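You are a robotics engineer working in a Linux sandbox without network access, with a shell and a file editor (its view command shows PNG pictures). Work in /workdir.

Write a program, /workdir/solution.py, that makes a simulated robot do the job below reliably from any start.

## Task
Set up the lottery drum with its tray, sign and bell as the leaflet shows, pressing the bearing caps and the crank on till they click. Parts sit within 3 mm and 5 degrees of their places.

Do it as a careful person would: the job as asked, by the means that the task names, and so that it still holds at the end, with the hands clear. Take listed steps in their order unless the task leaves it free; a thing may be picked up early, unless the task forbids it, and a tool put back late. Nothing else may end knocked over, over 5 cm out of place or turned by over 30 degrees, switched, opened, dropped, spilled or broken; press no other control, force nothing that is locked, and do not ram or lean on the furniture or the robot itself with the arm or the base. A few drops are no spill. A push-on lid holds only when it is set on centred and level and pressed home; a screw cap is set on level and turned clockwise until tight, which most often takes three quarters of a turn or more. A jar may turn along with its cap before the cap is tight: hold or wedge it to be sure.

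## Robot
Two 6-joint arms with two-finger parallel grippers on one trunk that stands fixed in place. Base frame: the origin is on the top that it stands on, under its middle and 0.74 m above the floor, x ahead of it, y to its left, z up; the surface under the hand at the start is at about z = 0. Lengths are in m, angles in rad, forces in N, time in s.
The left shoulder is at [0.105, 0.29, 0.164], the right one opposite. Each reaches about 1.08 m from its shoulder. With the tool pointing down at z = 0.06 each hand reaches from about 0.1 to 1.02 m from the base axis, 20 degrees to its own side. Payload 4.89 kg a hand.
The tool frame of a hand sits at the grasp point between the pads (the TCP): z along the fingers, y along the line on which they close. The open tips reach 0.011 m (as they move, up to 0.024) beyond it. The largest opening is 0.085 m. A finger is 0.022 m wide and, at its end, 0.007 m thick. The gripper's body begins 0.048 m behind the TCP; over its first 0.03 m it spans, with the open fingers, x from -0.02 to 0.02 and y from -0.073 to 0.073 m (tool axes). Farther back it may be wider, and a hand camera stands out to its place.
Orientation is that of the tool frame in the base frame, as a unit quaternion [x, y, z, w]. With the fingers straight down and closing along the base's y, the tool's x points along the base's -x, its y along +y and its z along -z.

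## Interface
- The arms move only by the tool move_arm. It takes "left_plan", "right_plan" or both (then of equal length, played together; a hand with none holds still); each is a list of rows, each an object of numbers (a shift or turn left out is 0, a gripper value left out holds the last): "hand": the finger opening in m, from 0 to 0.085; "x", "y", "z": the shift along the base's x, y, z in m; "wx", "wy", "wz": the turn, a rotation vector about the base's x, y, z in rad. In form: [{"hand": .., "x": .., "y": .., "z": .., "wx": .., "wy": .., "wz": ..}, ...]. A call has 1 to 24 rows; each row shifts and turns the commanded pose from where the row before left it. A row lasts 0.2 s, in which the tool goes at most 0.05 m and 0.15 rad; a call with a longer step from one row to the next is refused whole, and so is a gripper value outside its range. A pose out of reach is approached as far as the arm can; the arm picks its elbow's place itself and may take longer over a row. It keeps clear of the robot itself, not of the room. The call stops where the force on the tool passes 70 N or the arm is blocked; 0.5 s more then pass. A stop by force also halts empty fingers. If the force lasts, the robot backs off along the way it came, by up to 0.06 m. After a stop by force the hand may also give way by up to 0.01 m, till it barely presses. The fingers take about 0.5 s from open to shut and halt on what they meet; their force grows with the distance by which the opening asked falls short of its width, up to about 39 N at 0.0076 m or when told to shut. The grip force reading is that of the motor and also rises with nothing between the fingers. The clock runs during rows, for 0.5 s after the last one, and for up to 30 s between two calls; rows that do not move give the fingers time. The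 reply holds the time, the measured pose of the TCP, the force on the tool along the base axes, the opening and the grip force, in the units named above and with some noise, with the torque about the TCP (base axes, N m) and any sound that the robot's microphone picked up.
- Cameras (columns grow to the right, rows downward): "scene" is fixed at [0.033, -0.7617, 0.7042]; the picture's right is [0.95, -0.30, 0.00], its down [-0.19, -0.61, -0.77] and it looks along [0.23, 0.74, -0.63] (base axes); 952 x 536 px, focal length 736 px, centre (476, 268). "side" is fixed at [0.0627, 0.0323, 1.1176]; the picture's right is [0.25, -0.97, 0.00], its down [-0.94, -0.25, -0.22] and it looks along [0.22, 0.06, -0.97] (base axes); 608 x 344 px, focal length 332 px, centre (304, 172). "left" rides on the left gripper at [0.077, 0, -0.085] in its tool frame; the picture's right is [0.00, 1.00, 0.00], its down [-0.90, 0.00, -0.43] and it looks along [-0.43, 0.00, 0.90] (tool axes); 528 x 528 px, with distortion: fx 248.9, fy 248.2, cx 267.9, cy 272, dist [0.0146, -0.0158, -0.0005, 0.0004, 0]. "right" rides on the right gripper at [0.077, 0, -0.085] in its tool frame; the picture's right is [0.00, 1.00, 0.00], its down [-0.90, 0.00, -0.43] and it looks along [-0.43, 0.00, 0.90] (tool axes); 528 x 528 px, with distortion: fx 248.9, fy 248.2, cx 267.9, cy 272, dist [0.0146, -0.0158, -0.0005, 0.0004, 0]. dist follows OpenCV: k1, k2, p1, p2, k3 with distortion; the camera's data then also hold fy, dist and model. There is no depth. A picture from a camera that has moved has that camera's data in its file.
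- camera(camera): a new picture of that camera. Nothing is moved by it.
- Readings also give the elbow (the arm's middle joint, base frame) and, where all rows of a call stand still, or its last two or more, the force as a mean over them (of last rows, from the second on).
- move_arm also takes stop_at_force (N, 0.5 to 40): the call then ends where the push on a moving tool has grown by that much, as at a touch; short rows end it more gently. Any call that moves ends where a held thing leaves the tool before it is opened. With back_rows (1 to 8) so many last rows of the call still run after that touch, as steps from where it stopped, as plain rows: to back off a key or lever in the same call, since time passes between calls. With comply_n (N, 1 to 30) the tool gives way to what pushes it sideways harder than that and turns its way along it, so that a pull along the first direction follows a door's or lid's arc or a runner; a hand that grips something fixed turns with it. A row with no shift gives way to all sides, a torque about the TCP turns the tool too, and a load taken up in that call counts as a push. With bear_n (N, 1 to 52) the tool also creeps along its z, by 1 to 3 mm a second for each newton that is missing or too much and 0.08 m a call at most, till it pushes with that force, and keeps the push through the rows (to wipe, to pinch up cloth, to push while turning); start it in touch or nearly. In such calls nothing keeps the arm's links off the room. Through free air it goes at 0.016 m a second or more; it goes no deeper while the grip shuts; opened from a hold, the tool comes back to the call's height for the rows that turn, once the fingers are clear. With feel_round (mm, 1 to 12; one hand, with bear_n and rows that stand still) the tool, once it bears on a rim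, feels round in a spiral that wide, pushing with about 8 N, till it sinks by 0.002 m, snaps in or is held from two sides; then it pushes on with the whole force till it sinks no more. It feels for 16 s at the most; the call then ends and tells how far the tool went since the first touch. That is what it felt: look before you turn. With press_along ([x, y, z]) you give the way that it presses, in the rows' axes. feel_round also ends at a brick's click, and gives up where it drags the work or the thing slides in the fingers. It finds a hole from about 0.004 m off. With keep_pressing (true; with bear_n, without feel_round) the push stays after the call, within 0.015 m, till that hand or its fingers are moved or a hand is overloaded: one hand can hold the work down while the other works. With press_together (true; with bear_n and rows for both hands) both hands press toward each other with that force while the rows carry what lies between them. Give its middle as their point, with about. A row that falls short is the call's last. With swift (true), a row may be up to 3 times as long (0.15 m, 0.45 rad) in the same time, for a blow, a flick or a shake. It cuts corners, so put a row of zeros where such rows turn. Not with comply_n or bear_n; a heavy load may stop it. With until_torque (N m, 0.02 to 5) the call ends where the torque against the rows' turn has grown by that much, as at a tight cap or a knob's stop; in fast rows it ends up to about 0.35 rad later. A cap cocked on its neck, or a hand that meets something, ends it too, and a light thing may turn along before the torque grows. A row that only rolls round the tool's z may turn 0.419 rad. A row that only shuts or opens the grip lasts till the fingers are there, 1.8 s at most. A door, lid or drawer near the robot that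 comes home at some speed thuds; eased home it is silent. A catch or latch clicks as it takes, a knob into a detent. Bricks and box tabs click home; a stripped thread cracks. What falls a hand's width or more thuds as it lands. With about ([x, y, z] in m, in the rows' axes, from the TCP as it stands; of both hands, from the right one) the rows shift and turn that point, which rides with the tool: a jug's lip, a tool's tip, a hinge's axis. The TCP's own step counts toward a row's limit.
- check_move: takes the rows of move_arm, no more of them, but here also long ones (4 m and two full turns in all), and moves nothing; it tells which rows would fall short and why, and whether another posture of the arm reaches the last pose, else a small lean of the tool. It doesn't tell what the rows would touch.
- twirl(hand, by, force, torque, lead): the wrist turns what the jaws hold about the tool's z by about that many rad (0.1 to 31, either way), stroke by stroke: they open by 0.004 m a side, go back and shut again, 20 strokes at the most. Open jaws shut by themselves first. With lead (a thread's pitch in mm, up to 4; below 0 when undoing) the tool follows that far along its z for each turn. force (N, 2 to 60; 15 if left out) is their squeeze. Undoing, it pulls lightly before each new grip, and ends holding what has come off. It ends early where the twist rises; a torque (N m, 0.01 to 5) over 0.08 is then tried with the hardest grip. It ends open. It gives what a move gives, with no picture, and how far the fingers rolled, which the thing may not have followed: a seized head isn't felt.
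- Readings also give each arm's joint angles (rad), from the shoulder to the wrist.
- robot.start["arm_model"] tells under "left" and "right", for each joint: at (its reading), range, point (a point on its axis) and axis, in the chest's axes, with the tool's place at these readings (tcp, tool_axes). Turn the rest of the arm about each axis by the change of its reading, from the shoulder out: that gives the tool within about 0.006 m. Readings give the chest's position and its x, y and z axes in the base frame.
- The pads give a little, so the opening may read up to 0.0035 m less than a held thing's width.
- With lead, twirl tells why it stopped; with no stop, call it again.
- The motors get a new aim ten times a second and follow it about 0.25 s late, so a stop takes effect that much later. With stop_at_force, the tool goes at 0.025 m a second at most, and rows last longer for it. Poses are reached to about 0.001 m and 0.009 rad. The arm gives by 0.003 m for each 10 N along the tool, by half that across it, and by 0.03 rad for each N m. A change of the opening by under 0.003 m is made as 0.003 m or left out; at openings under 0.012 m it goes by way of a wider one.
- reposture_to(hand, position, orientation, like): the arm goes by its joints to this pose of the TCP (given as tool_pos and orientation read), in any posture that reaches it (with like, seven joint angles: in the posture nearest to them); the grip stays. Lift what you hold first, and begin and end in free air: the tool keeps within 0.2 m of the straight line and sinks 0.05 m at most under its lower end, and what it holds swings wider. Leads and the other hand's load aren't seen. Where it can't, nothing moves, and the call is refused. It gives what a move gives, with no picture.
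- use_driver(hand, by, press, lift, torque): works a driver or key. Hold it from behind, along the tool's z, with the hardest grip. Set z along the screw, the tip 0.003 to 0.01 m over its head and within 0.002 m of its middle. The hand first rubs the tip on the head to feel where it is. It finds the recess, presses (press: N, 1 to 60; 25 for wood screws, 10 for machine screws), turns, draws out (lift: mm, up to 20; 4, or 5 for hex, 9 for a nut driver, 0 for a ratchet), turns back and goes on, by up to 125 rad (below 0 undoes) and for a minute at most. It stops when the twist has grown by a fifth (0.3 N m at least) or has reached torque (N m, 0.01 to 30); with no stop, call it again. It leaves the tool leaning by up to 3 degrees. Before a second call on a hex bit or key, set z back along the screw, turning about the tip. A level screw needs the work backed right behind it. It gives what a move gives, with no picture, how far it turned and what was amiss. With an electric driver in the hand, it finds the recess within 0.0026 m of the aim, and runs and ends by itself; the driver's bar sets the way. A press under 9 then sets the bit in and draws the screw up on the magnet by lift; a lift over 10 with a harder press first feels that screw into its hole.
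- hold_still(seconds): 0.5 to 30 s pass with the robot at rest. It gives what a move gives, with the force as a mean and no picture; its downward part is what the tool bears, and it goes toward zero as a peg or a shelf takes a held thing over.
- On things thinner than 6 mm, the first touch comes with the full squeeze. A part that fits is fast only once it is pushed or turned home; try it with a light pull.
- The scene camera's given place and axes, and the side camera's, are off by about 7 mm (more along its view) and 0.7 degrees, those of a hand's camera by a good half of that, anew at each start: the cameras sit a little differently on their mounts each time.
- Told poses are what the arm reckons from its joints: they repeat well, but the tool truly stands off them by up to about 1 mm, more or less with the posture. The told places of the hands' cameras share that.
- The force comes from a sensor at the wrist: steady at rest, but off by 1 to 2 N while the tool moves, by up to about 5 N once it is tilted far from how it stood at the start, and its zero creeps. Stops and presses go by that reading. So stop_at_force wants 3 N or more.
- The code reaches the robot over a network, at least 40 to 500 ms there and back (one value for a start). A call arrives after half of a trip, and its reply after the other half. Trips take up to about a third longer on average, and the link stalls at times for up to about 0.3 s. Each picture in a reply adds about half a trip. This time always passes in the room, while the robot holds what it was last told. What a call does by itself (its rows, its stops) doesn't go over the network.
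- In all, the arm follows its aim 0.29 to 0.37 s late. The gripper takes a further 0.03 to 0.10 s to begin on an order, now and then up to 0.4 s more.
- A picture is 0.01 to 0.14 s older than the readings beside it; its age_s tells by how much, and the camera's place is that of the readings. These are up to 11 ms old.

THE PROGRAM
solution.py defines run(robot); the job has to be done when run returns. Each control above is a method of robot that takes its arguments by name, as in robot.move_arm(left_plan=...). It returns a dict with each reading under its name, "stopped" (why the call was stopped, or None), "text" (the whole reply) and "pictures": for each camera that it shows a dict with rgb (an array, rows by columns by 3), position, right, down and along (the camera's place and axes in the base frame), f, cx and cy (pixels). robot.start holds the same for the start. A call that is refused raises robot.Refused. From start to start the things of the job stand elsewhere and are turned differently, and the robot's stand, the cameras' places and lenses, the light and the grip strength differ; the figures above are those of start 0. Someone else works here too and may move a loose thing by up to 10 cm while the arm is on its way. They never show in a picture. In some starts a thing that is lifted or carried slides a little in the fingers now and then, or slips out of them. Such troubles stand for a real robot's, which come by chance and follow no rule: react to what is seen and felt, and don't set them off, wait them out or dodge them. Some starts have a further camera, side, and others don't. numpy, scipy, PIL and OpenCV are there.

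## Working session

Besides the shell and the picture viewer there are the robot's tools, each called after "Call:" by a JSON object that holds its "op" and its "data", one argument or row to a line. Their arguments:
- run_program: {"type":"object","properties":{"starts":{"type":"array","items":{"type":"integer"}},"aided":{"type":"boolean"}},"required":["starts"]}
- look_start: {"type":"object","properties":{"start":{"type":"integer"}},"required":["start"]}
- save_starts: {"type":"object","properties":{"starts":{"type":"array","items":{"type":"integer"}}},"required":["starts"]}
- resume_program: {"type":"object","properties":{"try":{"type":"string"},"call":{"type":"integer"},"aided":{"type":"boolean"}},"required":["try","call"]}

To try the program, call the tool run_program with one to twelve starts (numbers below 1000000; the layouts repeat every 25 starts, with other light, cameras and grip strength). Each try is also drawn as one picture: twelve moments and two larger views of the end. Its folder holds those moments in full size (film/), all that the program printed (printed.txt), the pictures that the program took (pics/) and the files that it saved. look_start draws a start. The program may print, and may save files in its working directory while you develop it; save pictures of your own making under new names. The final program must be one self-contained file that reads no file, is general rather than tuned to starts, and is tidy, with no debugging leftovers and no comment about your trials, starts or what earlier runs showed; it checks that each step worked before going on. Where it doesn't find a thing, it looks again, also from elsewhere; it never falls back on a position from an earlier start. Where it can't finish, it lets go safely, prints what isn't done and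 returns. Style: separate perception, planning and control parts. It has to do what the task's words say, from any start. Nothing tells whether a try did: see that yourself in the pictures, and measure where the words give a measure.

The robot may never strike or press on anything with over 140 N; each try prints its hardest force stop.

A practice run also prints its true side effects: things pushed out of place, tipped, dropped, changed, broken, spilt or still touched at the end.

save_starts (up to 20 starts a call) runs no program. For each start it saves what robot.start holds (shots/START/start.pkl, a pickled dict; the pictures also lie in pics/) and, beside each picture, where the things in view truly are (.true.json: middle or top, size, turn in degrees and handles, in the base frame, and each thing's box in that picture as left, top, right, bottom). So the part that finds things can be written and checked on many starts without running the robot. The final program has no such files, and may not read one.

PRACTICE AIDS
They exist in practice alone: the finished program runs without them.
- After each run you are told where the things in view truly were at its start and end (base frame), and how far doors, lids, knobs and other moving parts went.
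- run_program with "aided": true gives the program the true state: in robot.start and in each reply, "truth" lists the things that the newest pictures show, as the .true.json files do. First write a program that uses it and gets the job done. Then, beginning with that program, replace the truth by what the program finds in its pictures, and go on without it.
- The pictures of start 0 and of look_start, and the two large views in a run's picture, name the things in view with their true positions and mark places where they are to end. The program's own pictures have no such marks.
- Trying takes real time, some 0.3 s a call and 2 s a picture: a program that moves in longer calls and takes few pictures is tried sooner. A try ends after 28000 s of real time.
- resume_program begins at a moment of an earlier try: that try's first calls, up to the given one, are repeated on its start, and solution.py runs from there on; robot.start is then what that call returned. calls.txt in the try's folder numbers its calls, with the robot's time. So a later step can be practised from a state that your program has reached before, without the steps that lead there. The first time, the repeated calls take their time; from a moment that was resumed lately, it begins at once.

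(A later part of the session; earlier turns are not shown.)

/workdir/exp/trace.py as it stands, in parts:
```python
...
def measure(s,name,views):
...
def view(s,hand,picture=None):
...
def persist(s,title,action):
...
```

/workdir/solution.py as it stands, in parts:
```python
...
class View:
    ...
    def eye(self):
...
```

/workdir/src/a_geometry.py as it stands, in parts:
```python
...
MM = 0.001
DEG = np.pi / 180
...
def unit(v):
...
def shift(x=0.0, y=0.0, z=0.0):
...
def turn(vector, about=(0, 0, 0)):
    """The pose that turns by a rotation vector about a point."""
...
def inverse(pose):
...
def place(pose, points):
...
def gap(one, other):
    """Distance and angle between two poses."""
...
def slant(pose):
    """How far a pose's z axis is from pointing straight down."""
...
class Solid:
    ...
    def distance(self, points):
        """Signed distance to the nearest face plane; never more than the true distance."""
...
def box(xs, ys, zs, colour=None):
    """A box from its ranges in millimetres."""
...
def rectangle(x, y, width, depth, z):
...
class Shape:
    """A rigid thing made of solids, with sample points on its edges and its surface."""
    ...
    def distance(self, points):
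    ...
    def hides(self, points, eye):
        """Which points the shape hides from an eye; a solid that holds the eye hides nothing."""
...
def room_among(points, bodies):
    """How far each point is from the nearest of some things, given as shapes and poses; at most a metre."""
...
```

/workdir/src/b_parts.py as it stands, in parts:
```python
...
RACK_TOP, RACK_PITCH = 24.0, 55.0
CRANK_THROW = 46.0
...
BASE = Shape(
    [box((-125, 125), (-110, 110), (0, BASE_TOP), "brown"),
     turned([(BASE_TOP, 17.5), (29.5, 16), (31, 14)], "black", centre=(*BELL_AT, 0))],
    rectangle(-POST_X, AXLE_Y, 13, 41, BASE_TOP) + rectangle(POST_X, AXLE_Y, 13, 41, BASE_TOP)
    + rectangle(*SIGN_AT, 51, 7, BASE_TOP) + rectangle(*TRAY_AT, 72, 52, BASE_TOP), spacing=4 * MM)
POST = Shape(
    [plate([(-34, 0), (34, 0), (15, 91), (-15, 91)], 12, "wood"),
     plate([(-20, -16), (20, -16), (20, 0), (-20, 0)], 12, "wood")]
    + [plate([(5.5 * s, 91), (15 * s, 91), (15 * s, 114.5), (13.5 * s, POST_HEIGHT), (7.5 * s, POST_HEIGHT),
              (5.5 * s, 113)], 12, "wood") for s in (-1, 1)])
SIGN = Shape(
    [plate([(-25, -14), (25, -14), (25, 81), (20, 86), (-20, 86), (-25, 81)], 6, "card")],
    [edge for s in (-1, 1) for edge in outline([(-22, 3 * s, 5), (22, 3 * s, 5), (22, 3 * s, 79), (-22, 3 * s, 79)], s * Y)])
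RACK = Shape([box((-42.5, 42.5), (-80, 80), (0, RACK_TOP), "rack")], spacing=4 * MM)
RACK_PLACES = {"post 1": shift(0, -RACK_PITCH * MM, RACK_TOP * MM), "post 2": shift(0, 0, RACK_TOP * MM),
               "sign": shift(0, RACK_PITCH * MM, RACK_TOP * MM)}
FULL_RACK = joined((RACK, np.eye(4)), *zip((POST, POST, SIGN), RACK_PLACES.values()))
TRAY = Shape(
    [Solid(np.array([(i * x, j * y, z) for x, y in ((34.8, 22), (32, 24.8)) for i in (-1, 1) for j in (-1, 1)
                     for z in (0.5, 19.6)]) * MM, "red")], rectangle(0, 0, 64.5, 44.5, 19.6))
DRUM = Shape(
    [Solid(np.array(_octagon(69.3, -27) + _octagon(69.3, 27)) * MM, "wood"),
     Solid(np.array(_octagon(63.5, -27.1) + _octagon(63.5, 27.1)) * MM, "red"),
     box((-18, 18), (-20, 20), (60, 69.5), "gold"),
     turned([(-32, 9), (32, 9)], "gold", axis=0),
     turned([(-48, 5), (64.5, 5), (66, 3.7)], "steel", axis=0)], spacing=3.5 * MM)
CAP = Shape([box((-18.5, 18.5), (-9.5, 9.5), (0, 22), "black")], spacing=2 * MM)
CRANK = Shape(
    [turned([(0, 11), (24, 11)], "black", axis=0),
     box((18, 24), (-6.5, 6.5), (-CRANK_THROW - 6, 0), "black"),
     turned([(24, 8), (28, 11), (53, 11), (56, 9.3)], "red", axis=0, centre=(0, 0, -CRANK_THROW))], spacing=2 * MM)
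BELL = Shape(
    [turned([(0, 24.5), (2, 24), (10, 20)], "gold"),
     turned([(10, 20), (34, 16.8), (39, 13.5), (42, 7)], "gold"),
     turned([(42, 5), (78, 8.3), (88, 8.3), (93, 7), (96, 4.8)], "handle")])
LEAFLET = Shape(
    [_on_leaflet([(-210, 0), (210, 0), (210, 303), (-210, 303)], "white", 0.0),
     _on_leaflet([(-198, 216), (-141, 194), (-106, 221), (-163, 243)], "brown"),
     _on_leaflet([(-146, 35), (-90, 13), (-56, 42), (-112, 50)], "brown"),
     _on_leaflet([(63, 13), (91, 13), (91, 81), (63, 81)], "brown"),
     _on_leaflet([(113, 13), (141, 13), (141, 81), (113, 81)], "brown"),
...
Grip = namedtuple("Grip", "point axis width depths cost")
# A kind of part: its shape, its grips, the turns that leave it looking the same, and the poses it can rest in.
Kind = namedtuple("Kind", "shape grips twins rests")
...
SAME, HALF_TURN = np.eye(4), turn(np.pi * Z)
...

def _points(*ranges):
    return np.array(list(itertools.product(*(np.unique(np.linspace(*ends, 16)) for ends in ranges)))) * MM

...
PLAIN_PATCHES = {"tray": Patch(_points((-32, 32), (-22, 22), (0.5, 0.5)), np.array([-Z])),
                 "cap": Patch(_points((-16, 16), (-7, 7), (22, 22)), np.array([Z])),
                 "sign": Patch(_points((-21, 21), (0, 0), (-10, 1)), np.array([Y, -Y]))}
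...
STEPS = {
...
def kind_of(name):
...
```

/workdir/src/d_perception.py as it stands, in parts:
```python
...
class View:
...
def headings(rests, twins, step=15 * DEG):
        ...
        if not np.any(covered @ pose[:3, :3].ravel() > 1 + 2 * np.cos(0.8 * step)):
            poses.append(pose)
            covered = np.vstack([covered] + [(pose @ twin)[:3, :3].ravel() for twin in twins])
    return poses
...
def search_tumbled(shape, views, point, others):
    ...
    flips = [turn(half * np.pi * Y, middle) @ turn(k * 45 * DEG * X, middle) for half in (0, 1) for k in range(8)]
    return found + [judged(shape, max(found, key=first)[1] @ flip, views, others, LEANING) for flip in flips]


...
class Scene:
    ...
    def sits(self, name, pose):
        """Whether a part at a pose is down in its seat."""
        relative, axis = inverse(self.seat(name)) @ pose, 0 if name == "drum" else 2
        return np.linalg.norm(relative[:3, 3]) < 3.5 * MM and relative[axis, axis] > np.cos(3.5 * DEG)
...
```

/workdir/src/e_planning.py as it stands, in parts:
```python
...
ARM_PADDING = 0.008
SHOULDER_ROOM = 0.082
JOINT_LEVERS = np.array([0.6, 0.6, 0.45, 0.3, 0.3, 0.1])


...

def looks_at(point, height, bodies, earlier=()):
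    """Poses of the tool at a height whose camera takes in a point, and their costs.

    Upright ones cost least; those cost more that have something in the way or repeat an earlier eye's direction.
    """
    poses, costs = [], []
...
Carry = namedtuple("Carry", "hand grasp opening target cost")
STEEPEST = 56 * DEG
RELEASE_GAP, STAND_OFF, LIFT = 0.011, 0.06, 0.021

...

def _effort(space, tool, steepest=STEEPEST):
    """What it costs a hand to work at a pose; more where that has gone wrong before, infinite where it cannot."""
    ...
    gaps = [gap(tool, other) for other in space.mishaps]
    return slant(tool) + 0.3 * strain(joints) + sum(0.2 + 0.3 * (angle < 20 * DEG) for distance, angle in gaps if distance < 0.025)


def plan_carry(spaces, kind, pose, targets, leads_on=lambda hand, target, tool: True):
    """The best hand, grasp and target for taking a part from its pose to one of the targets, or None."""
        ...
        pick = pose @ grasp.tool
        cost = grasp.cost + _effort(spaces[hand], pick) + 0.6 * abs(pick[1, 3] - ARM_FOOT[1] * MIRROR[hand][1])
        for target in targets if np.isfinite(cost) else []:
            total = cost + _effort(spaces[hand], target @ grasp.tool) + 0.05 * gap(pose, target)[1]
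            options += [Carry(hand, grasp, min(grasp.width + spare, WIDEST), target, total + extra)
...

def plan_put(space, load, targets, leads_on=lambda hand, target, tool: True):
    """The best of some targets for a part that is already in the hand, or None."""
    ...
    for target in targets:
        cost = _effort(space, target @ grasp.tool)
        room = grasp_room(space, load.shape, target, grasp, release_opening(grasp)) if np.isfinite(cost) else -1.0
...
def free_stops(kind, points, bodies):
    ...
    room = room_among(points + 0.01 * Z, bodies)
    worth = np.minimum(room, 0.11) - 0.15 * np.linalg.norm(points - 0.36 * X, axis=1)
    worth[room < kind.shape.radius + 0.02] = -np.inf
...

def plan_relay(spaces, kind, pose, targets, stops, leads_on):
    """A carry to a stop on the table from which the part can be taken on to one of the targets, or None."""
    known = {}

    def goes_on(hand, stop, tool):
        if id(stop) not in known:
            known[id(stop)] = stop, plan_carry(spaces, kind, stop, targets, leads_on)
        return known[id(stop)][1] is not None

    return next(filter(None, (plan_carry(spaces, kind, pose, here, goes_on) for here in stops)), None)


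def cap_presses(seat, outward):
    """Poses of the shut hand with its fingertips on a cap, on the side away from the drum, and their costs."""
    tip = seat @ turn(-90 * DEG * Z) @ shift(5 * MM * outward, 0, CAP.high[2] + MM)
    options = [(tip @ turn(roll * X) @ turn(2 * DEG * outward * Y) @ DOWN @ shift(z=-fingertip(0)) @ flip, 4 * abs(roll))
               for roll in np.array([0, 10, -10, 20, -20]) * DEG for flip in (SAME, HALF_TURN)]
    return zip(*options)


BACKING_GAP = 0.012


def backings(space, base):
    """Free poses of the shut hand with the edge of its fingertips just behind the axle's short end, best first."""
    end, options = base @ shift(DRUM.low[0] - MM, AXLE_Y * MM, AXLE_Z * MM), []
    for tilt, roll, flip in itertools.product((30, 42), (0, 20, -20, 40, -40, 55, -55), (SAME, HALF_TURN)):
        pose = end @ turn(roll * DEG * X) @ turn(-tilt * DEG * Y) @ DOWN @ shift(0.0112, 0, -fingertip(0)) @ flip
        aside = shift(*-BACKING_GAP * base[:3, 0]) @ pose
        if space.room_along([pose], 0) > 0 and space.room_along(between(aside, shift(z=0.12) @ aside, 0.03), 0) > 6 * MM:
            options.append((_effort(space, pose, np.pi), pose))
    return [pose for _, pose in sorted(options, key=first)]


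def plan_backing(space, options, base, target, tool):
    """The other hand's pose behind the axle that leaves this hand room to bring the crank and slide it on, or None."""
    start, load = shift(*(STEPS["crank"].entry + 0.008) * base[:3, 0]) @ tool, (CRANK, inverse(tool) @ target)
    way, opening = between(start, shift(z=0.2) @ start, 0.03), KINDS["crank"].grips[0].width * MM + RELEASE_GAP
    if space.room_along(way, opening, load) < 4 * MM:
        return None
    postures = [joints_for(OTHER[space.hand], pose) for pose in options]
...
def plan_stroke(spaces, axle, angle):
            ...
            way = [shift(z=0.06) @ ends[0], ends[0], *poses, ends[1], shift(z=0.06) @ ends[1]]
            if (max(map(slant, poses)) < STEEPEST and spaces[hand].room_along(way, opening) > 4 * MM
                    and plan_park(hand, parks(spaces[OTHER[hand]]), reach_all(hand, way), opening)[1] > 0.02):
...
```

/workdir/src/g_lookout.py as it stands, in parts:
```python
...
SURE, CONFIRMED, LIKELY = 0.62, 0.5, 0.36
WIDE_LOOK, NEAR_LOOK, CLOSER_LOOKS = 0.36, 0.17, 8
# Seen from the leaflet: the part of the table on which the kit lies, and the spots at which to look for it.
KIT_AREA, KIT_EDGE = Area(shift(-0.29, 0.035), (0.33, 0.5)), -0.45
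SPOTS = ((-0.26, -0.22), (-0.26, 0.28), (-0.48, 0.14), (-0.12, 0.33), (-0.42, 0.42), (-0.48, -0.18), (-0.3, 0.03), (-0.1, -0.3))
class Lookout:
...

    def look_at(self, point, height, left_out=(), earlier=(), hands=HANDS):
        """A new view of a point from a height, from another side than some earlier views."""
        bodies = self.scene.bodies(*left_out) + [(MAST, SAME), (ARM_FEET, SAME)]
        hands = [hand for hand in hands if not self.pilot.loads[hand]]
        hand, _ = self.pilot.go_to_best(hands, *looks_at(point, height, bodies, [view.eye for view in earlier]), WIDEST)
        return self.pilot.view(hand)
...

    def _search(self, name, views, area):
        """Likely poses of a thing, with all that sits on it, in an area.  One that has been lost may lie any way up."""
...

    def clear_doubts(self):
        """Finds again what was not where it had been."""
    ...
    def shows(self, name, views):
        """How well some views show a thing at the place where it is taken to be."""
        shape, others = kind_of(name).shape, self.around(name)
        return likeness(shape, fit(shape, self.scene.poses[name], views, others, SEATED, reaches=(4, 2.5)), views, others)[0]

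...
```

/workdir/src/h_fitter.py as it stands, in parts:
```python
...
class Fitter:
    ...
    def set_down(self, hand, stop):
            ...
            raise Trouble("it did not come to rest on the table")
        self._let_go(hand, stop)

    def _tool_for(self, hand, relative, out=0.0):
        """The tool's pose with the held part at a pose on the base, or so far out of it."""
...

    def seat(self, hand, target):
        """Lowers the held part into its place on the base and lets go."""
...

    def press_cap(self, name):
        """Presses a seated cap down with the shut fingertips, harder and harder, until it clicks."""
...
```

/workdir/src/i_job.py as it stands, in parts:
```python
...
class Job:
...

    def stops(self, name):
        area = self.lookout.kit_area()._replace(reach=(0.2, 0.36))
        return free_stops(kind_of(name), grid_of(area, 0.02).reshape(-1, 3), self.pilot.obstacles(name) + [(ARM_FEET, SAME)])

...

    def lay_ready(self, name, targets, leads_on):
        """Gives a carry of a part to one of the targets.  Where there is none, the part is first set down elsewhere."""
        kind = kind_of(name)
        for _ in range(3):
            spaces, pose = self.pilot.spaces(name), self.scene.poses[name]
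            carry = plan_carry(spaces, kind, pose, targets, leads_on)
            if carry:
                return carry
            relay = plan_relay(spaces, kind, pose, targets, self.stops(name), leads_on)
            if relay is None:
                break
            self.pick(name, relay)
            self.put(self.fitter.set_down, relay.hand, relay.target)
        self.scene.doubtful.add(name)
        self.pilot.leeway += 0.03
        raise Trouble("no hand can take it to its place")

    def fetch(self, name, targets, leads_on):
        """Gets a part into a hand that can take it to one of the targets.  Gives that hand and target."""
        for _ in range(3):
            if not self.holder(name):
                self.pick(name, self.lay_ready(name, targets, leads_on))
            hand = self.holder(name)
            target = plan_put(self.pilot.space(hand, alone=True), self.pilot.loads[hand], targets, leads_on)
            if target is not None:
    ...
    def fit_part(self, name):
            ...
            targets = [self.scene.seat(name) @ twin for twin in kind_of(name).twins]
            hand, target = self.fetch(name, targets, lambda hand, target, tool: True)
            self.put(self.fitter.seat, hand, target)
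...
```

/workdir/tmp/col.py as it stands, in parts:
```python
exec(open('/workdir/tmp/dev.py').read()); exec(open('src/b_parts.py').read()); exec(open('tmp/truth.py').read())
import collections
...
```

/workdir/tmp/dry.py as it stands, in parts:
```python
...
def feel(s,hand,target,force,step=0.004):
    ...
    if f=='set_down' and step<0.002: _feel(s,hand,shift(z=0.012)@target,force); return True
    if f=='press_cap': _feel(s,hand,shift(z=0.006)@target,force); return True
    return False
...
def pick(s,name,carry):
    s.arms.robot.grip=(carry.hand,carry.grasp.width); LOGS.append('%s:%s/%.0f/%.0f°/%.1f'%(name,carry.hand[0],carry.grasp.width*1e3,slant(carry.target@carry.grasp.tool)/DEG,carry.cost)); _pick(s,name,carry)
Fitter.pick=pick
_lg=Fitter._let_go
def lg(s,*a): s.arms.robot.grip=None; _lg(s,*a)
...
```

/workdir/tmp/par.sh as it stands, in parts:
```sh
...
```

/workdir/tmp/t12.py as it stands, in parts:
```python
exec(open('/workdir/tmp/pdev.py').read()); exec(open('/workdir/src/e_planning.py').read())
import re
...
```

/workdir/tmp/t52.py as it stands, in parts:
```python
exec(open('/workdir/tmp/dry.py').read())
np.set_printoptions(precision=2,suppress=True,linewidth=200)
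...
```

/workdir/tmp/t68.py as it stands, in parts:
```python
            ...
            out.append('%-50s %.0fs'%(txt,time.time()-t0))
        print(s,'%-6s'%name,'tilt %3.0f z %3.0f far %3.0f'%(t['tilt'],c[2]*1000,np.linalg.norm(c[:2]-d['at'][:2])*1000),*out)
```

```bash
cd /workdir && python - <<'E'
p='src/g_lookout.py'; s=open(p).read()
a=s.index('    def _search(self'); b=s.index('    def clear_doubts')
s=s[:a]+'''    def _may_have_fallen(self, name):
        return name in STEPS and name in self.scene.poses

    def _search(self, name, views, area, leaning=False):
        """Likely poses of a thing, with all that sits on it, in an area.  With leaning, also those that overlap others."""
        scene, (shape, others), kind, fallen = self.scene, self._sought(name), kind_of(name), self._may_have_fallen(name)
        rests = headings(kind.rests if fallen else kind.rests[:1], kind.twins if shape is kind.shape else [SAME])

        def possible(pose):
            x, y, _ = place(inverse(scene.poses["leaflet"]) @ pose, shape.centre)
            return (TABLE_FRONT < x < TABLE_BACK and (y > KIT_EDGE or name in scene.poses)
                    and (leaning or room_among(place(pose, shape.probes), others).min() > -6 * MM))

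        found = search(shape, rests, views, area, others, *[scene.floor] * fallen)
        return sorted([entry for entry in found if possible(entry[1])], reverse=True,
                      key=lambda entry: entry[0] + 0.06 * (entry[1][2, :3] @ scene.poses.get(name, rests[0])[2, :3] > 0.9))

    def _closer(self, name, pose):
        """Looks at a likely pose from several sides.  Gives the best pose around there, its likeness and the views."""
        (shape, others), fallen = self._sought(name), self._may_have_fallen(name)
        point, views = place(pose, shape.centre), []
        for _ in range(2 + fallen):
            views.append(self.look_at(point, NEAR_LOOK + 0.1 * (shape.radius > 0.08), self.scene.group(name), views))
        found = self._search(name, views, Area(shift(*point[:2]), (0.03 + shape.radius,) * 2)) + [polish(shape, pose, views, others)]
        if not fallen:
            return *max(found, key=first), views
        found += [judged(shape, niche, views, others, SEATED) for niche in self.scene.niches(name)]
        found += [(score - 0.04, pose) for score, pose in search_tumbled(shape, views, point, others)]
        score, pose = max(found, key=first)
        return score, self._right_way_up(name, pose, views) if score > CONFIRMED else pose, views

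    def _right_way_up(self, name, pose, views):
        """Of a part's pose and the same upside down, the one in which its plain patch looks plain."""
        patch = PLAIN_PATCHES.get(name.split()[0])
        if patch is None:
            return pose
        centre = kind_of(name).shape.centre
        poses = [pose, pose @ turn(np.pi * Y, centre)]
        if not any(unevenness(patch, pose, views) for pose in poses):
            with contextlib.suppress(Trouble):
                views.append(self.look_at(place(pose, centre), NEAR_LOOK, [name], across=pose[:3, :3] @ patch.normals[0]))
        return min(poses, key=lambda pose: min(unevenness(patch, pose, views), default=0.15) - 0.01 * pose[2, 2])

    def find(self, name, views=None, sure=SURE):
        """Looks for a thing, first where it was last and then all over the table, until the pictures confirm it."""
        scene, views, checked, best = self.scene, [] if views is None else views, [], (CONFIRMED, None)
        spots, shape, fallen = self.spots()[2 if views else 0:], kind_of(name).shape, self._may_have_fallen(name)
        plainness = 0.1 * name.startswith("cap")  # many things look a little like a cap
        if name in scene.poses:
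            last = place(scene.poses[name], shape.centre) * (1, 1, 0) + 0.02 * Z
            spots = [last, last] + sorted(spots, key=lambda spot: np.linalg.norm(spot - last))
        for spot in [None] * bool(views) + spots:
            with contextlib.suppress(Trouble):
                if spot is not None:
                    views.append(self.look_at(spot, 0.28, scene.group(name), views[-2:]))
                area = self.kit_area() if spot is None else Area(shift(*spot[:2]), (0.2, 0.2))
                for score, pose in self._search(name, views, area, fallen)[:4 + 2 * fallen]:
                    # A part that leans on something looks little like one that lies flat.
                    least = min(0.12 + 0.03 * len(checked), LIKELY) if fallen else LIKELY
                    point = place(pose, shape.centre)
                    if score < least or any(np.linalg.norm(point - old) < max(0.025, 0.8 * shape.radius * fallen) for old in checked):
                        continue
                    if score < sure + plainness:
                        if len(checked) >= CLOSER_LOOKS:
                            continue
                        checked.append(point)
                        score, pose, close = self._closer(name, pose)
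                        views += close
                    best = max(best, (score, pose), key=first)
                    if score > CONFIRMED + 2 * plainness + 0.05 * fallen:
                        return self._enter(name, pose)
        if best[1] is None:
            raise Trouble(f"the {name} is not to be found")
        return self._enter(name, best[1])

    def _enter(self, name, pose):
        scene = self.scene
        seated = self._may_have_fallen(name) and scene.sits(name, pose)
        if name in scene.poses:
            scene.move(name, pose)
        elif name == "rack":
            for part, seat in RACK_PLACES.items():
                scene.add(part, pose @ seat, "rack")
        scene.add(name, pose, "base" if seated else None)
        scene.doubtful.discard(name)

'''+s[b:]
s=s.replace('''KIT_AREA, KIT_EDGE = Area(shift(-0.29, 0.035), (0.33, 0.5)), -0.45''','''KIT_AREA, KIT_EDGE, TABLE_FRONT, TABLE_BACK = Area(shift(-0.29, 0.035), (0.33, 0.5)), -0.43, -0.7, 0.08''')
s=s.replace("WIDE_LOOK, NEAR_LOOK, CLOSER_LOOKS = 0.36, 0.17, 8","WIDE_LOOK, NEAR_LOOK, CLOSER_LOOKS = 0.36, 0.17, 10")
s=s.replace('''    def look_at(self, point, height, left_out=(), earlier=(), hands=HANDS):
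        """A new view of a point from a height, from another side than some earlier views."""''','''    def look_at(self, point, height, left_out=(), earlier=(), across=None):
        """A new view of a point from a height, from another side than some earlier views or along a line across a face."""''')
s=s.replace('''        hands = [hand for hand in hands if not self.pilot.loads[hand]]
        hand, _ = self.pilot.go_to_best(hands, *looks_at(point, height, bodies, [view.eye for view in earlier]), WIDEST)''','''        hands = [hand for hand in HANDS if not self.pilot.loads[hand]]
        hand, _ = self.pilot.go_to_best(hands, *looks_at(point, height, bodies, [view.eye for view in earlier], across), WIDEST)''')
s=s.replace('''        shape, others = kind_of(name).shape, self.around(name)
        return likeness(shape, fit(shape, self.scene.poses[name], views, others, SEATED, reaches=(4, 2.5)), views, others)[0]''','''        return judged(kind_of(name).shape, self.scene.poses[name], views, self.around(name), SEATED)[0]''')
open(p,'w').write(s)

p='src/e_planning.py'; s=open(p).read()
s=s.replace('''def looks_at(point, height, bodies, earlier=()):''','''def looks_at(point, height, bodies, earlier=(), across=None):''')
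s=s.replace('''    Upright ones cost least; those cost more that have something in the way or repeat an earlier eye's direction.
''','''    Upright ones cost least; those cost more that have something in the way, that repeat an earlier eye's direction,
    or that do not look along a given line.
''')
s=s.replace('''        poses.append(pose)
        costs.append(0.8 * np.linalg.norm(tilt) + 12 * max(alike - 0.86, 0))''','''        askew = 0.0 if across is None else 1 - abs(unit(eye - point) @ across)
        poses.append(pose)
        costs.append(0.8 * np.linalg.norm(tilt) + 12 * max(alike - 0.86, 0) + 5 * askew)''')
open(p,'w').write(s)

p='src/d_perception.py'; s=open(p).read()
s=s.replace('''    return found + [judged(shape, max(found, key=first)[1] @ flip, views, others, LEANING) for flip in flips]
''','''    found += [judged(shape, max(found, key=first)[1] @ flip, views, others, LEANING) for flip in flips]
    return [(score, pose) for score, pose in found if place(pose, shape.corners)[:, 2].min() > -5 * MM]
''')
open(p,'w').write(s)
E
grep -n "hands=" src/*.py exp/*.py | head
```

```text
(no output)
```

```bash
cd /workdir && python - <<'E'
p='src/g_lookout.py'; s=open(p).read()
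s=s.replace('''scene.add(name, pose, "base" if seated else None)''','''scene.add(name, pose, ("drum" if name == "crank" else "base") if seated else None)''')
open(p,'w').write(s)
p='src/d_perception.py'; s=open(p).read()
s=s.replace('''0 if name == "drum" else 2''','''0 if name in ("drum", "crank") else 2''')
open(p,'w').write(s)
E
cat > tmp/mkfallen.py <<'E'
exec(open('/workdir/tmp/rdev.py').read())
out=[]
for s in range(75,87):
    known=pickle.load(open('/workdir/tmp/lostposes%d.pkl'%s,'rb'))
    R=Run(21,s); D=pickle.load(open(R.d+'/drops.pkl','rb')); L=R.L[R.key(D['drops'][0]['wide'][0])]['poses']['base']
    for d in D['drops']:
        sh=kind_of(d['name']).shape; P=known[d['name']]
        if np.linalg.norm(place(P,sh.centre)-d['truth']['centre'])>0.006: continue
        if d['name'][:3] in('cap','tra') and abs(np.arccos(P[2,2])/DEG-d['truth']['tilt'])>90: P=P@turn(np.pi*Y,sh.centre)
        out.append((s-75,d['name'],inverse(L)@P,d['truth']['tilt']))
pickle.dump(out,open('/workdir/tmp/fallen.pkl','wb')); print(len(out))
E
python tmp/mkfallen.py
cat > tmp/t70.py <<'E'
exec(open('/workdir/tmp/dry.py').read())
import io
np.set_printoptions(precision=2,suppress=True,linewidth=200)
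ATTEMPTS=2
FALLEN=pickle.load(open('/workdir/tmp/fallen.pkl','rb'))
def setup(n,name):
    job=upto(n,name); sc=job.scene; _,_,rel,tilt=next(f for f in FALLEN if f[:2]==(n,name))
    sc.add(name,sc.poses['base']@rel); job.clicked={'cap 1','cap 2'}-{name}
    job.arms.nudge({hand: (0.45 - job.arms.aim[hand][2, 3]) * Z for hand in HANDS}, 8)
    return job,tilt
if sys.argv[0].endswith('t70.py'):
  for a in sys.argv[1:]:
    n,_,only=a.partition(':'); n=int(n)
    for name in [f[1] for f in FALLEN if f[0]==n and f[1].replace(' ','').startswith(only)]:
        job,tilt=setup(n,name); sc=job.scene; sh=kind_of(name).shape; c=place(sc.poses[name],sh.centre)
        if room_among(place(sc.poses[name],sh.probes),sc.bodies(name,'rack')).min()<-6*MM: print(n,name,'collides'); continue
        t=time.time(); o=io.StringIO()
        with contextlib.redirect_stdout(o), contextlib.suppress(Trouble): job.persist(name,functools.partial(job.do_step,name))
        print(n,'%-6s'%name,'tilt %3.0f'%tilt,c,'OK  ' if job.done(name) else 'FAIL','%.0fs'%(time.time()-t),*[l.partition(':')[2] or l for l in LOGS],o.getvalue().replace('\n',' ')[:90],flush=True)
E
tmp/par.sh tmp/t70.py 0 1 2 3
```

```text
94
0 post 1 tilt   0 [0.46 0.19 0.07] OK   1s l/12/0°/0.2 
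0 tray   tilt   0 [ 0.18 -0.04  0.01] OK   1s r/50/0°/1.1 
0 cap 1  tilt  90 [0.4  0.15 0.01] OK   4s l/37/0°/1.1 l/37/45°/2.8 
0 sign   tilt   7 [0.4  0.35 0.06] OK   1s l/6/0°/0.3 
0 bell   tilt 101 [ 0.42 -0.33  0.02] FAIL 52s bell: no hand can take it to its place. bell: no hand can take it to its place. 
0 crank  tilt  90 [ 0.38 -0.14  0.02] OK   6s roll 90 r/22/0°/1.4 roll 0 
0 drum   tilt 149 [0.37 0.22 0.05] FAIL 0s drum: no hand can take it to its place. drum: no hand can take it to its place. 
0 post 2 tilt  76 [0.49 0.23 0.03] OK   1s l/30/45°/2.5 
0 cap 2 collides
1 post 1 tilt   0 [0.22 0.16 0.07] OK   1s r/12/0°/0.7 
1 cap 1  tilt   0 [0.44 0.15 0.01] OK   2s l/37/15°/1.9 
1 sign   tilt  90 [ 0.3  -0.24  0.  ] FAIL 52s sign: no hand can take it to its place. sign: no hand can take it to its place. 
1 crank  tilt  90 [ 0.24 -0.17  0.01] FAIL 5s crank: no hand can take it to its place. crank: no hand can take it to its place. 
1 drum   tilt  34 [ 0.28 -0.54  0.07] FAIL 0s drum: no hand can take it to its place. drum: no hand can take it to its place. 
2 post 1 tilt   0 [0.4  0.28 0.07] OK   0s l/12/0°/0.4 
2 tray   tilt   0 [0.12 0.19 0.01] OK   1s r/50/0°/1.2 
2 cap 1 collides
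2 sign   tilt  90 [0.42 0.31 0.03] FAIL 25s sign: no hand can take it to its place. sign: no hand can take it to its place. 
2 bell   tilt   0 [ 0.16 -0.11  0.05] OK   1s r/16/0°/0.2 
2 crank  tilt  90 [ 0.23 -0.17  0.01] OK   4s roll -90 r/22/0°/0.6 roll -0 
2 drum   tilt 149 [ 0.51 -0.23  0.05] FAIL 0s drum: no hand can take it to its place. drum: no hand can take it to its place. 
2 post 2 tilt  99 [0.6  0.33 0.02] FAIL 0s post 2: no hand can take it to its place. post 2: no hand can take it to its place. 
2 cap 2  tilt   0 [0.25 0.29 0.01] OK   2s r/37/15°/1.8 
3 post 1 tilt   0 [0.28 0.15 0.07] OK   1s r/12/0°/1.0 
3 sign   tilt 150 [0.44 0.22 0.06] FAIL 1s sign: no hand can take it to its place. sign: no hand can take it to its place. 
3 bell   tilt 101 [ 0.41 -0.12  0.02] FAIL 33s bell: no hand can take it to its place. bell: no hand can take it to its place. 
3 crank  tilt  90 [ 0.01 -0.21  0.01] OK   5s roll -90 l/22/0°/0.7 roll -0 
3 drum   tilt  90 [ 0.28 -0.13  0.09] OK   0s r/54/0°/0.2 
3 post 2 tilt 101 [0.19 0.11 0.02] FAIL 1s post 2: no hand can take it to its place. post 2: no hand can take it to its place. 
3 cap 2  tilt  90 [ 0.25 -0.04  0.03] FAIL 13s cap 2: no hand can take it to its place. cap 2: no hand can take it to its place. 
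```

```bash
cd /workdir && cat > tmp/t71.py <<'E'
exec(open('/workdir/tmp/t70.py').read())
job=upto(0,'sign'); sc=job.scene
for name in ('sign','post 1','post 2','cap 1','cap 2','bell'):
  job=upto(0,name); sc=job.scene
  kind=kind_of(name); B=[(kind_of(k).shape,sc.poses[k]) for k in sc.group('base')]; res={}
  for gi,grip in enumerate(kind.grips):
    for g in grasps_of([grip]):
        T=sc.seat(name)@g.tool
        if slant(T)>91*DEG: continue
        rel=inverse(sc.poses['base'])@T; rooms=[room_among(place(T,gripper(o).probes),B).min() for o in(release_opening(g),g.width+0.005)]
        key=(gi,int(round(slant(T)/DEG*np.sign(-rel[0,2]-rel[1,2]+1e-3)))); res[key]=max(res.get(key,(-1,)),tuple(rooms))
  for gi in range(len(kind.grips)): print(name,gi,*['%d:%.0f/%.0f'%(k[1],v[0]*1e3,v[1]*1e3) for k,v in sorted(res.items()) if k[0]==gi])
E
python tmp/t71.py
```

```text
sign 0 -90:22/22 -75:20/20 -60:22/22 -45:22/22 -30:24/24 -15:28/28 0:8/8 15:-15/-15 30:-26/-26 45:-27/-27 60:-26/-26 75:-27/-27 90:-26/-26
sign 1 -90:-4/-1 -75:-5/-4 -60:-6/-6 -45:-8/-6 -30:-9/-8 -15:-9/-8 0:-9/-8 15:-9/-8 30:-8/-5 45:-6/-4 60:-6/-4 75:-3/-1 90:-1/2
post 1 0 -90:34/34 -75:56/56 -60:74/74 -45:72/72 -30:71/71 -15:72/72 0:74/74 15:72/72 30:71/71 45:72/72 60:74/74 75:65/65 90:41/41
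post 1 1 -90:47/47 -75:76/76 -60:90/90 -45:92/92 -30:95/94 -15:97/97 0:100/99 15:97/97 30:95/94 45:92/92 60:90/90 75:76/76 90:47/47
post 2 0 -90:23/25 -75:23/25 -60:23/25 -45:23/24 -30:23/24 -15:22/22 0:23/25 15:23/24 30:23/24 45:23/23 60:23/24 75:23/25 90:23/25
post 2 1 -90:-5/-5 -75:-1/-2 -60:4/4 -45:16/16 -30:28/27 -15:39/38 0:52/52 15:61/61 30:62/62 45:64/64 60:67/66 75:69/69 90:47/47
cap 1 0 -90:9/6 -75:8/6 -60:5/4 -45:3/2 -30:1/1 -15:1/0 0:-4/-4 15:-12/-12 30:-17/-20 45:-22/-22 60:-25/-25 75:-26/-25 90:-25/-26
cap 1 1 -90:6/6 -75:4/3 -60:1/0 -45:-1/-2 -30:-3/-3 -15:-3/-4 0:-8/-8 15:-12/-15 30:-17/-20 45:-24/-25 60:-24/-26 75:-26/-27 90:-26/-26
cap 1 2 -90:9/6 -75:9/6 -60:9/6 -45:7/6 -30:5/5 -15:5/4 0:-0/-0 15:-9/-10 30:-15/-18 45:-21/-23 60:-24/-26 75:-25/-26 90:-25/-26
cap 1 3 -90:-24/-27 -75:-24/-26 -60:-21/-18 -45:-17/-16 -30:-16/-14 -15:-16/-14 0:-16/-13 15:-16/-14 30:-16/-14 45:-17/-16 60:-21/-18 75:-24/-27 90:-24/-27
cap 2 0 -90:-25/-26 -75:-26/-25 -60:-25/-25 -45:-22/-22 -30:-17/-20 -15:-12/-12 0:-4/-4 15:1/0 30:1/1 45:3/2 60:5/4 75:8/6 90:9/6
cap 2 1 -90:-25/-26 -75:-25/-26 -60:-24/-26 -45:-21/-23 -30:-15/-18 -15:-9/-10 0:-0/-0 15:5/4 30:5/5 45:7/6 60:9/6 75:9/6 90:9/6
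cap 2 2 -90:-26/-26 -75:-26/-27 -60:-24/-26 -45:-24/-25 -30:-17/-20 -15:-12/-15 0:-8/-8 15:-3/-4 30:-3/-3 45:-1/-2 60:1/0 75:4/3 90:6/6
cap 2 3 -90:-24/-27 -75:-24/-27 -60:-21/-18 -45:-17/-16 -30:-16/-14 -15:-16/-14 0:-16/-13 15:-16/-14 30:-16/-14 45:-17/-16 60:-21/-18 75:-24/-26 90:-24/-27
bell 0 -90:38/38 -75:37/38 -60:36/36 -45:32/34 -30:32/34 -15:27/27 0:14/14 15:7/8 30:-5/-5 45:-7/-6 60:-7/-6 75:-7/-6 90:-7/-6
bell 1 -90:31/32 -75:30/32 -60:31/32 -45:29/30 -30:17/19 -15:16/18 0:16/16 15:14/14 30:12/12 45:11/12 60:12/12 75:-2/-2 90:-2/-2
bell 2 -90:12/13 -75:13/14 -60:18/18 -45:27/28 -30:25/25 -15:28/29 0:13/14 15:10/11 30:11/12 45:10/11 60:10/12 75:15/17 90:10/10
bell 3 -90:47/48 -75:49/50 -60:47/48 -45:49/50 -30:43/43 -15:34/35 0:26/27 15:14/14 30:-3/-2 45:-17/-17 60:-26/-26 75:-25/-25 90:-25/-25
bell 4 -90:47/47 -75:49/47 -60:47/46 -45:45/45 -30:43/44 -15:42/43 0:36/35 15:16/16 30:-8/-8 45:-25/-25 60:-26/-26 75:-26/-26 90:-26/-26
bell 5 -90:44/43 -75:42/41 -60:39/40 -45:37/39 -30:36/38 -15:35/36 0:29/29 15:12/12 30:-9/-9 45:-22/-22 60:-27/-27 75:-26/-26 90:-27/-27
```

```bash
cd /workdir && python - <<'E'
p='src/b_parts.py'; s=open(p).read()
s=s.replace('''RACK = Shape([box((-42.5, 42.5), (-80, 80), (0, RACK_TOP), "rack")], spacing=4 * MM)''','''RACK = Shape(
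    [box((-42.5, 42.5), (-80, 80), (0, RACK_TOP), "rack")],
    rectangle(0, -RACK_PITCH, 42, 14, RACK_TOP) + rectangle(0, 0, 42, 14, RACK_TOP) + rectangle(0, RACK_PITCH, 52, 8, RACK_TOP),
    spacing=4 * MM)''')
a=s.index('# A kind of part'); b=s.index('def _points')
s=s[:a]+'''# A kind of part: its shape, the turns that leave it looking the same, the poses it can rest in, the grips
# for fitting it, and more grips for picking it up from where it has fallen.
Kind = namedtuple("Kind", "shape twins rests grips spares", defaults=[(), ()])


def _resting(shape, *turns):
    """The poses of a shape lying on z = 0, middle over the origin, after each of some turns."""
    poses = [turn(np.array(vector) * DEG) for vector in turns]
    return [shift(*-place(pose, shape.centre)[:2], -place(pose, shape.corners)[:, 2].min()) @ pose for pose in poses]


def _all_round(point, line, width, depths, count):
    """Grips from all sides on something round that runs along x or z."""
    return [Grip(point, turn(angle * line)[:3, :3] @ Y, width, depths, 0) for angle in np.arange(count) * np.pi / count]


SAME, HALF_TURN = np.eye(4), turn(np.pi * Z)
KINDS = {
    "base": Kind(BASE, [SAME], [SAME]),
    "leaflet": Kind(LEAFLET, [SAME], [SAME]),
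    "rack": Kind(RACK, [SAME], [SAME]),
    "post": Kind(POST, [SAME, HALF_TURN], _resting(POST, (90, 0, 0)),
                 [Grip((0, 0, 94), Y, 12, (20,), 0), Grip((0, 0, 100), X, 30, (8, 4, 1), 0.5)],
                 [Grip((0, 0, -9), X, 40, (3, 0), 0.8), Grip((0, 0, 0), Y, 12, (8,), 0.3),
                  Grip((0, 0, 35), Y, 12, (0,), 0.3), Grip((0, 0, 108), X, 30, (3, 0), 1.2)]),
    "sign": Kind(SIGN, [SAME, HALF_TURN], _resting(SIGN, (90, 0, 0)),
                 [Grip((0, 0, 64), Y, 6, (18,), 0)],
                 [Grip((0, 0, z), X, 50, (10, 1, -1.5, -4, -6), 0.5 + abs(z - 50) / 80) for z in (45, 70, 10)]
                 + [Grip((0, 0, 36), Y, 6, (0,), 0.3), Grip((0, 0, 5), Y, 6, (10,), 0.3)]),
    "tray": Kind(TRAY, [SAME, HALF_TURN], _resting(TRAY, (0, 0, 0), (180, 0, 0), (90, 0, 0), (0, 90, 0)),
                 [Grip((0, 0, 13), axis, width, depths, cost + extra) for axis, width, cost in ((Y, 50, 0), (X, 70, 0.4))
                  for depths, extra in (((6,), 0), ((3, 0), 0.8))]),
    "drum": Kind(DRUM, [SAME], _resting(DRUM, *[(45 * k, 0, 0) for k in range(8)]),
                 [Grip((0, 0, 0), X, 54, (-31, -38), 0)],
                 [Grip((0, 0, 0), X, 54, (-45, -52), 0.5)]
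                 + [grip._replace(cost=2) for x in (-42, 48) for grip in _all_round((x, 0, 0), X, 10, (7, 1), 4)]),
    "cap": Kind(CAP, [SAME, HALF_TURN], _resting(CAP, (0, 0, 0), (90, 0, 0), (180, 0, 0), (0, 90, 0)),
                [Grip((0, y, 13), X, 37, (7, 3), abs(y) / 20) for y in (0, -4, 4)],
                [Grip((0, 0, 11), axis, width, (6, 2, -1), 0.3) for axis, width in ((X, 37), (Y, 19), (Z, 22))]),
    "crank": Kind(CRANK, [SAME], _resting(CRANK, (-90, 0, 0), (90, 0, 0)),
                  [Grip((41, 0, -CRANK_THROW), Z, 22, (7, 4, 2), 0)],
                  _all_round((41, 0, -CRANK_THROW), X, 22, (7, 2), 4)[:2] + _all_round((9, 0, 0), X, 22, (7, 2), 4)),
    "bell": Kind(BELL, [turn(a * Z) for a in np.arange(4) * 90 * DEG], _resting(BELL, (0, 0, 0), (101.5, 0, 0)),
                 _all_round((0, 0, 78), Z, 16, (16, 6, 0), 6), _all_round((0, 0, 56), Z, 13, (8, 2), 12)),
}


'''+s[b:]
open(p,'w').write(s)

p='src/e_planning.py'; s=open(p).read()
s=s.replace('''STEEPEST = 56 * DEG
''','''STEEP, STEEPEST = 56 * DEG, 80 * DEG  # how far a hand may lean to fit a part, and to right one
''')
s=s.replace("def _effort(space, tool, steepest=STEEPEST):","def _effort(space, tool, steepest):")
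s=s.replace('''    return slant(tool) + 0.3 * strain(joints) + sum(0.2 + 0.3 * (angle < 20 * DEG) for distance, angle in gaps if distance < 0.025)
''','''    repeats = sum(0.2 + 0.3 * (angle < 20 * DEG) for distance, angle in gaps if distance < 0.025)
    return slant(tool) + max(slant(tool) - STEEP, 0) + 0.3 * strain(joints) + repeats
''')
s=s.replace('''def plan_carry(spaces, kind, pose, targets, leads_on=lambda hand, target, tool: True):''','''def anyhow(hand, target, tool):
    """No condition on the hand and pose with which a part comes to a target."""
    return True


def plan_carry(spaces, kind, pose, targets, leads_on=anyhow, steepest=STEEP):''')
s=s.replace("_effort(spaces[hand], pick)","_effort(spaces[hand], pick, steepest)").replace("_effort(spaces[hand], target @ grasp.tool)","_effort(spaces[hand], target @ grasp.tool, steepest)")
s=s.replace("def plan_put(space, load, targets, leads_on=lambda hand, target, tool: True):","def plan_put(space, load, targets, leads_on=anyhow):")
s=s.replace("cost = _effort(space, target @ grasp.tool)","cost = _effort(space, target @ grasp.tool, STEEPEST)")
s=s.replace("if (max(map(slant, poses)) < STEEPEST and","if (max(map(slant, poses)) < STEEP and")
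a=s.index('def plan_relay'); b=s.index('def cap_presses')
s=s[:a]+'''def plan_relay(spaces, kind, pose, targets, stops, leads_on):
    """A carry to one of some groups of stops, or None.

    If it can be, the stop is one from which the part can be taken on to a target; else it is as upright as can be.
    """
    known, handy = {}, kind._replace(grips=[*kind.grips, *kind.spares])

    def goes_on(hand, stop, tool):
        if id(stop) not in known:
            known[id(stop)] = plan_carry(spaces, kind, stop, targets, leads_on)
        return known[id(stop)] is not None

    def uprightness(stop):
        return round(max(stop[2, :3] @ target[2, :3] for target in targets), 1)

    groups = [list(group) for here in stops for _, group in itertools.groupby(sorted(here, key=uprightness), uprightness)]
    groups.sort(key=lambda group: -uprightness(group[0]))
    carries = (plan_carry(spaces, handy, pose, group, condition, STEEPEST) for condition in (goes_on, anyhow) for group in groups)
    return plan_carry(spaces, handy, pose, [pose], steepest=STEEPEST) and next(filter(None, carries), None)


Drag = namedtuple("Drag", "hand tool way")


def plan_drag(spaces, shape, pose, bodies):
    """A pose of a shut hand with its fingertips on a part, and a way along which to draw it into the open; or None."""
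    points, middle = place(pose, shape.probes), place(pose, shape.skin.mean(axis=0))
    least, ways = min(room_among(points, bodies).min(), 0) - 2 * MM, []
    for way in [length * turn(angle * Z)[:3, 0] for angle in np.arange(16) * np.pi / 8 for length in (0.04, 0.08)]:
        if min(room_among(points + share * way, bodies).min() for share in (0.1, 0.25, 0.5, 0.75, 1)) > least:
            rooms = [np.minimum(room_among(points + way + up * Z, bodies), 0.04 + up / 2) for up in (0, 0.04, 0.1)]
            ways.append((0.15 * np.linalg.norm(middle + way - TABLE_MIDDLE) - np.mean(rooms) - np.min(rooms), way))

    tops = place(pose, shape.skin[shape.skin_normals @ pose[2, :3] > 0.7])
    tops = tops[~shape.hides(place(inverse(pose), tops + MM * Z), place(inverse(pose), middle + Z))]
    tops = tops[np.unique(np.round((tops - middle) / 0.018), axis=0, return_index=True)[1]]
    tilts = np.array([(0, 0, 0), (0, 25, 0), (0, -25, 0), (20, 0, 0), (-20, 0, 0), (0, 45, 0)]) * DEG
    options = []
    for bearing, tilt in itertools.product(np.arange(12) * 30 * DEG, tilts):
        tool = turn(bearing * Z) @ turn(tilt) @ DOWN
        corners = place(tool, gripper(0).corners)
        tip = corners[corners[:, 2] < corners[:, 2].min() + MM].mean(axis=0)
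        for top, hand in itertools.product(tops, spaces):
            cost = _effort(spaces[hand], shift(*top - tip) @ tool, STEEP) + 25 * np.linalg.norm((top - middle)[:2])
            options += [(cost + 25 * worth, Drag(hand, shift(*top - tip) @ tool, way)) for worth, way in sorted(ways, key=first)[:3]]
    for cost, drag in sorted(options, key=first):
        poses = [shift(*share * drag.way + up * Z) @ drag.tool for share, up in ((0, 0.1), (0, 0.04), (0, 0), (0.5, 0), (1, 0), (1, 0.05))]
        if np.isinf(cost):
            break
        if (spaces[drag.hand].room_along([drag.tool], 0) > 2 * MM and spaces[drag.hand].room_along(poses, 0) > 2 * MM
                and shape.distance(place(inverse(pose) @ drag.tool, gripper(0).probes)).min() > -3 * MM):
            return drag
    return None


'''+s[b:]
s=s.replace("np.linalg.norm(points - 0.36 * X, axis=1)","np.linalg.norm(points - TABLE_MIDDLE, axis=1)")
s=s.replace("SHOULDER_ROOM = 0.082\n","SHOULDER_ROOM = 0.082\nTABLE_MIDDLE = 0.36 * X\n")
open(p,'w').write(s)

p='src/h_fitter.py'; s=open(p).read()
a=s.index('    def seat(self'); b=s.index('    def press_cap')
s=s[:a]+'''    def seat(self, hand, target, holder="base"):
        """Lowers the held part into its place on the base or in the rack, and lets go."""
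        poses, load = self.scene.poses, self.pilot.loads[hand]
        relative, height = inverse(poses[holder]) @ target, 0.11 if load.name == "drum" else STEPS[load.name].entry + 0.025
        self.lookout.measure(holder, self._approach(hand, shift(z=height) @ target @ inverse(load.pose)))
        self._slide_in(hand, inverse(poses["base"]) @ poses[holder] @ relative)
        self._let_go(hand, poses[holder] @ relative, holder)

'''+s[b:]
s=s.replace('''        self._let_go(hand, stop)

''','''        self.scene.doubtful.add(loads[hand].name)
        self._let_go(hand, stop)

    def drag(self, name, drag):
        """Draws a part over the table with the shut fingertips."""
        arms, scene, hand = self.arms, self.scene, drag.hand
        self._approach(hand, shift(z=0.03) @ drag.tool, 0.0)
        scene.doubtful.add(name)
        if arms.feel(hand, shift(z=-4 * MM) @ drag.tool, 4, 1.5 * MM):
            arms.feel(hand, shift(*drag.way - MM * Z) @ arms.aim[hand], 15, 0.005)
            scene.move(name, shift(*(arms.pose(hand) - drag.tool)[:2, 3]) @ scene.poses[name])
        arms.nudge({hand: 0.05 * Z}, 5)

''')
open(p,'w').write(s)

p='src/i_job.py'; s=open(p).read()
a=s.index('    def lay_ready'); b=s.index('    def fetch')
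s=s[:a]+'''    def lay_ready(self, name, targets, leads_on):
        """Gives a carry of a part to one of the targets.  Where there is none, the part is first moved elsewhere."""
        scene, kind = self.scene, kind_of(name)
        for _ in range(5):
            spaces, pose = self.pilot.spaces(name), scene.poses[name]
            if carry := plan_carry(spaces, kind, pose, targets, leads_on):
                return carry
            slots = [scene.poses["rack"] @ RACK_PLACES[name] @ twin for twin in kind.twins if name in RACK_PLACES]
            slots = [slot for slot in slots if gap(slot, pose)[0] > 0.01]
            if relay := plan_relay(spaces, kind, pose, targets, [slots, *self.stops(name)], leads_on):
                self.pick(name, relay)
                racked = any(relay.target is slot for slot in slots)
                self.put(functools.partial(self.fitter.seat, holder="rack") if racked else self.fitter.set_down, relay.hand, relay.target)
            elif not scene.holders[name] and (drag := plan_drag(spaces, kind.shape, pose, self.bodies(name))):
                with self.pilot.working_at(drag.hand, drag.tool):
                    self.fitter.drag(name, drag)
            else:
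                break
            self.lookout.clear_doubts()
        scene.doubtful.add(name)
        self.pilot.leeway += 0.03
        raise Trouble("no hand can take it to its place")

'''+s[b:]
s=s.replace('''    def stops(self, name):''','''    def bodies(self, name):
        return self.pilot.obstacles(name) + [(ARM_FEET, SAME)]

    def stops(self, name):''').replace('''reshape(-1, 3), self.pilot.obstacles(name) + [(ARM_FEET, SAME)])''','''reshape(-1, 3), self.bodies(name))''')
s=s.replace("self.fetch(name, targets, lambda hand, target, tool: True)","self.fetch(name, targets, anyhow)")
open(p,'w').write(s)

p='tmp/dry.py'; s=open(p).read()
s=s.replace('''    if f=='press_cap':''','''    if f=='drag' and step<0.002: _feel(s,hand,shift(z=0.005)@target,force); return True
    if f=='press_cap':''')
s=s.replace('''_lg=Fitter._let_go''','''_dr=Fitter.drag
def dr(s,name,d):
    _dr(s,name,d); LOGS.append('drag%s'%(d.way[:2]*100).round().astype(int)); sc=s.scene; k=kind_of(name); P=sc.poses[name]
    pts=place(P,k.shape.probes)
    if name!='drum' and room_among(pts,sc.bodies(name)).min()>0.004:
        o=[(P[2,:3]@(r@t)[2,:3],r@t) for r in k.rests for t in k.twins]; r=max(o,key=first)[1]; c=place(P,k.shape.centre)
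        a=max(np.arange(72)*5*DEG,key=lambda a:np.trace((turn(a*Z)@r)[:3,:3].T@P[:3,:3])); sc.poses[name]=shift(c[0],c[1],float(sc.floor(c[None])[0]))@turn(a*Z)@r
Fitter.drag=dr
_lg=Fitter._let_go''')
s=s.replace("LOGS.append('%s:%s/%.0f/%.0f°/%.1f'%(name,carry.hand[0],carry.grasp.width*1e3,","LOGS.append('%s:%s/%.0f/%.0f-%.0f°/%.1f'%(name,carry.hand[0],carry.grasp.width*1e3,slant(s.scene.poses[name]@carry.grasp.tool)/DEG,")
open(p,'w').write(s)
E
python --version; tmp/par.sh tmp/t70.py 0 1 2 3
```

```text
Python 3.13.15
0 post 1 tilt   0 [0.46 0.19 0.07] OK   1s l/12/0-0°/0.2 
0 tray   tilt   0 [ 0.18 -0.04  0.01] OK   1s r/50/0-0°/1.1 
0 cap 1  tilt  90 [0.4  0.15 0.01] OK   13s l/37/0-0°/1.0 l/37/45-45°/2.8 
0 sign   tilt   7 [0.4  0.35 0.06] OK   0s l/6/7-0°/0.3 
0 bell   tilt 101 [ 0.42 -0.33  0.02] OK   5s r/16/26-75°/3.2 r/16/0-0°/0.2 
0 crank  tilt  90 [ 0.38 -0.14  0.02] OK   6s roll 90 r/22/29-0°/1.4 roll 0 
0 drum   tilt 149 [0.37 0.22 0.05] OK   4s r/10/56-69°/5.3 r/54/0-0°/0.3 
0 post 2 tilt  76 [0.49 0.23 0.03] OK   1s l/30/32-45°/2.5 
0 cap 2 collides
1 post 1 tilt   0 [0.22 0.16 0.07] OK   1s r/12/0-0°/0.7 
1 cap 1  tilt   0 [0.44 0.15 0.01] OK   2s l/37/15-15°/1.9 
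1 TIMEOUT
2 post 1 tilt   0 [0.4  0.28 0.07] OK   1s l/12/0-0°/0.4 
2 tray   tilt   0 [0.12 0.19 0.01] OK   1s r/50/0-0°/1.2 
2 cap 1 collides
2 sign   tilt  90 [0.42 0.31 0.03] OK   42s l/50/21-0°/2.2 l/50/45-45°/5.1 l/6/0-0°/0.1 
2 bell   tilt   0 [ 0.16 -0.11  0.05] OK   1s r/16/0-0°/0.2 
2 crank  tilt  90 [ 0.23 -0.17  0.01] OK   4s roll -90 r/22/0-0°/0.6 roll -0 
2 drum   tilt 149 [ 0.51 -0.23  0.05] OK   3s r/10/41-52°/4.1 r/54/0-0°/0.2 
2 post 2 tilt  99 [0.6  0.33 0.02] FAIL 24s drag[-3  3] drag[4 0] drag[-4  0] drag[4 0] drag[-4  0] drag[4 0] drag[-4  0] drag[4 0] drag[-4  0] drag[4 0] post 2: no hand can take it to its place. post 2: no hand can take it to its place. 
2 cap 2  tilt   0 [0.25 0.29 0.01] OK   2s r/37/15-15°/1.8 
3 post 1 tilt   0 [0.28 0.15 0.07] OK   1s r/12/0-0°/1.0 
3 sign   tilt 150 [0.44 0.22 0.06] OK   16s drag[-4 -2] l/50/15-75°/4.5 r/6/0-0°/0.4 
3 bell   tilt 101 [ 0.41 -0.12  0.02] OK   108s l/13/9-4°/0.8 l/13/42-60°/2.8 l/16/0-0°/0.4 
3 crank  tilt  90 [ 0.01 -0.21  0.01] OK   5s roll -90 l/22/0-0°/0.7 roll -0 
3 drum   tilt  90 [ 0.28 -0.13  0.09] OK   0s r/54/0-0°/0.2 
3 post 2 tilt 101 [0.19 0.11 0.02] FAIL 6s drag[-2  4] post 2: no hand can take it to its place. post 2: no hand can take it to its place. 
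3 cap 2  tilt  90 [ 0.25 -0.04  0.03] FAIL 20s cap 2: no hand can take it to its place. cap 2: no hand can take it to its place. 
```

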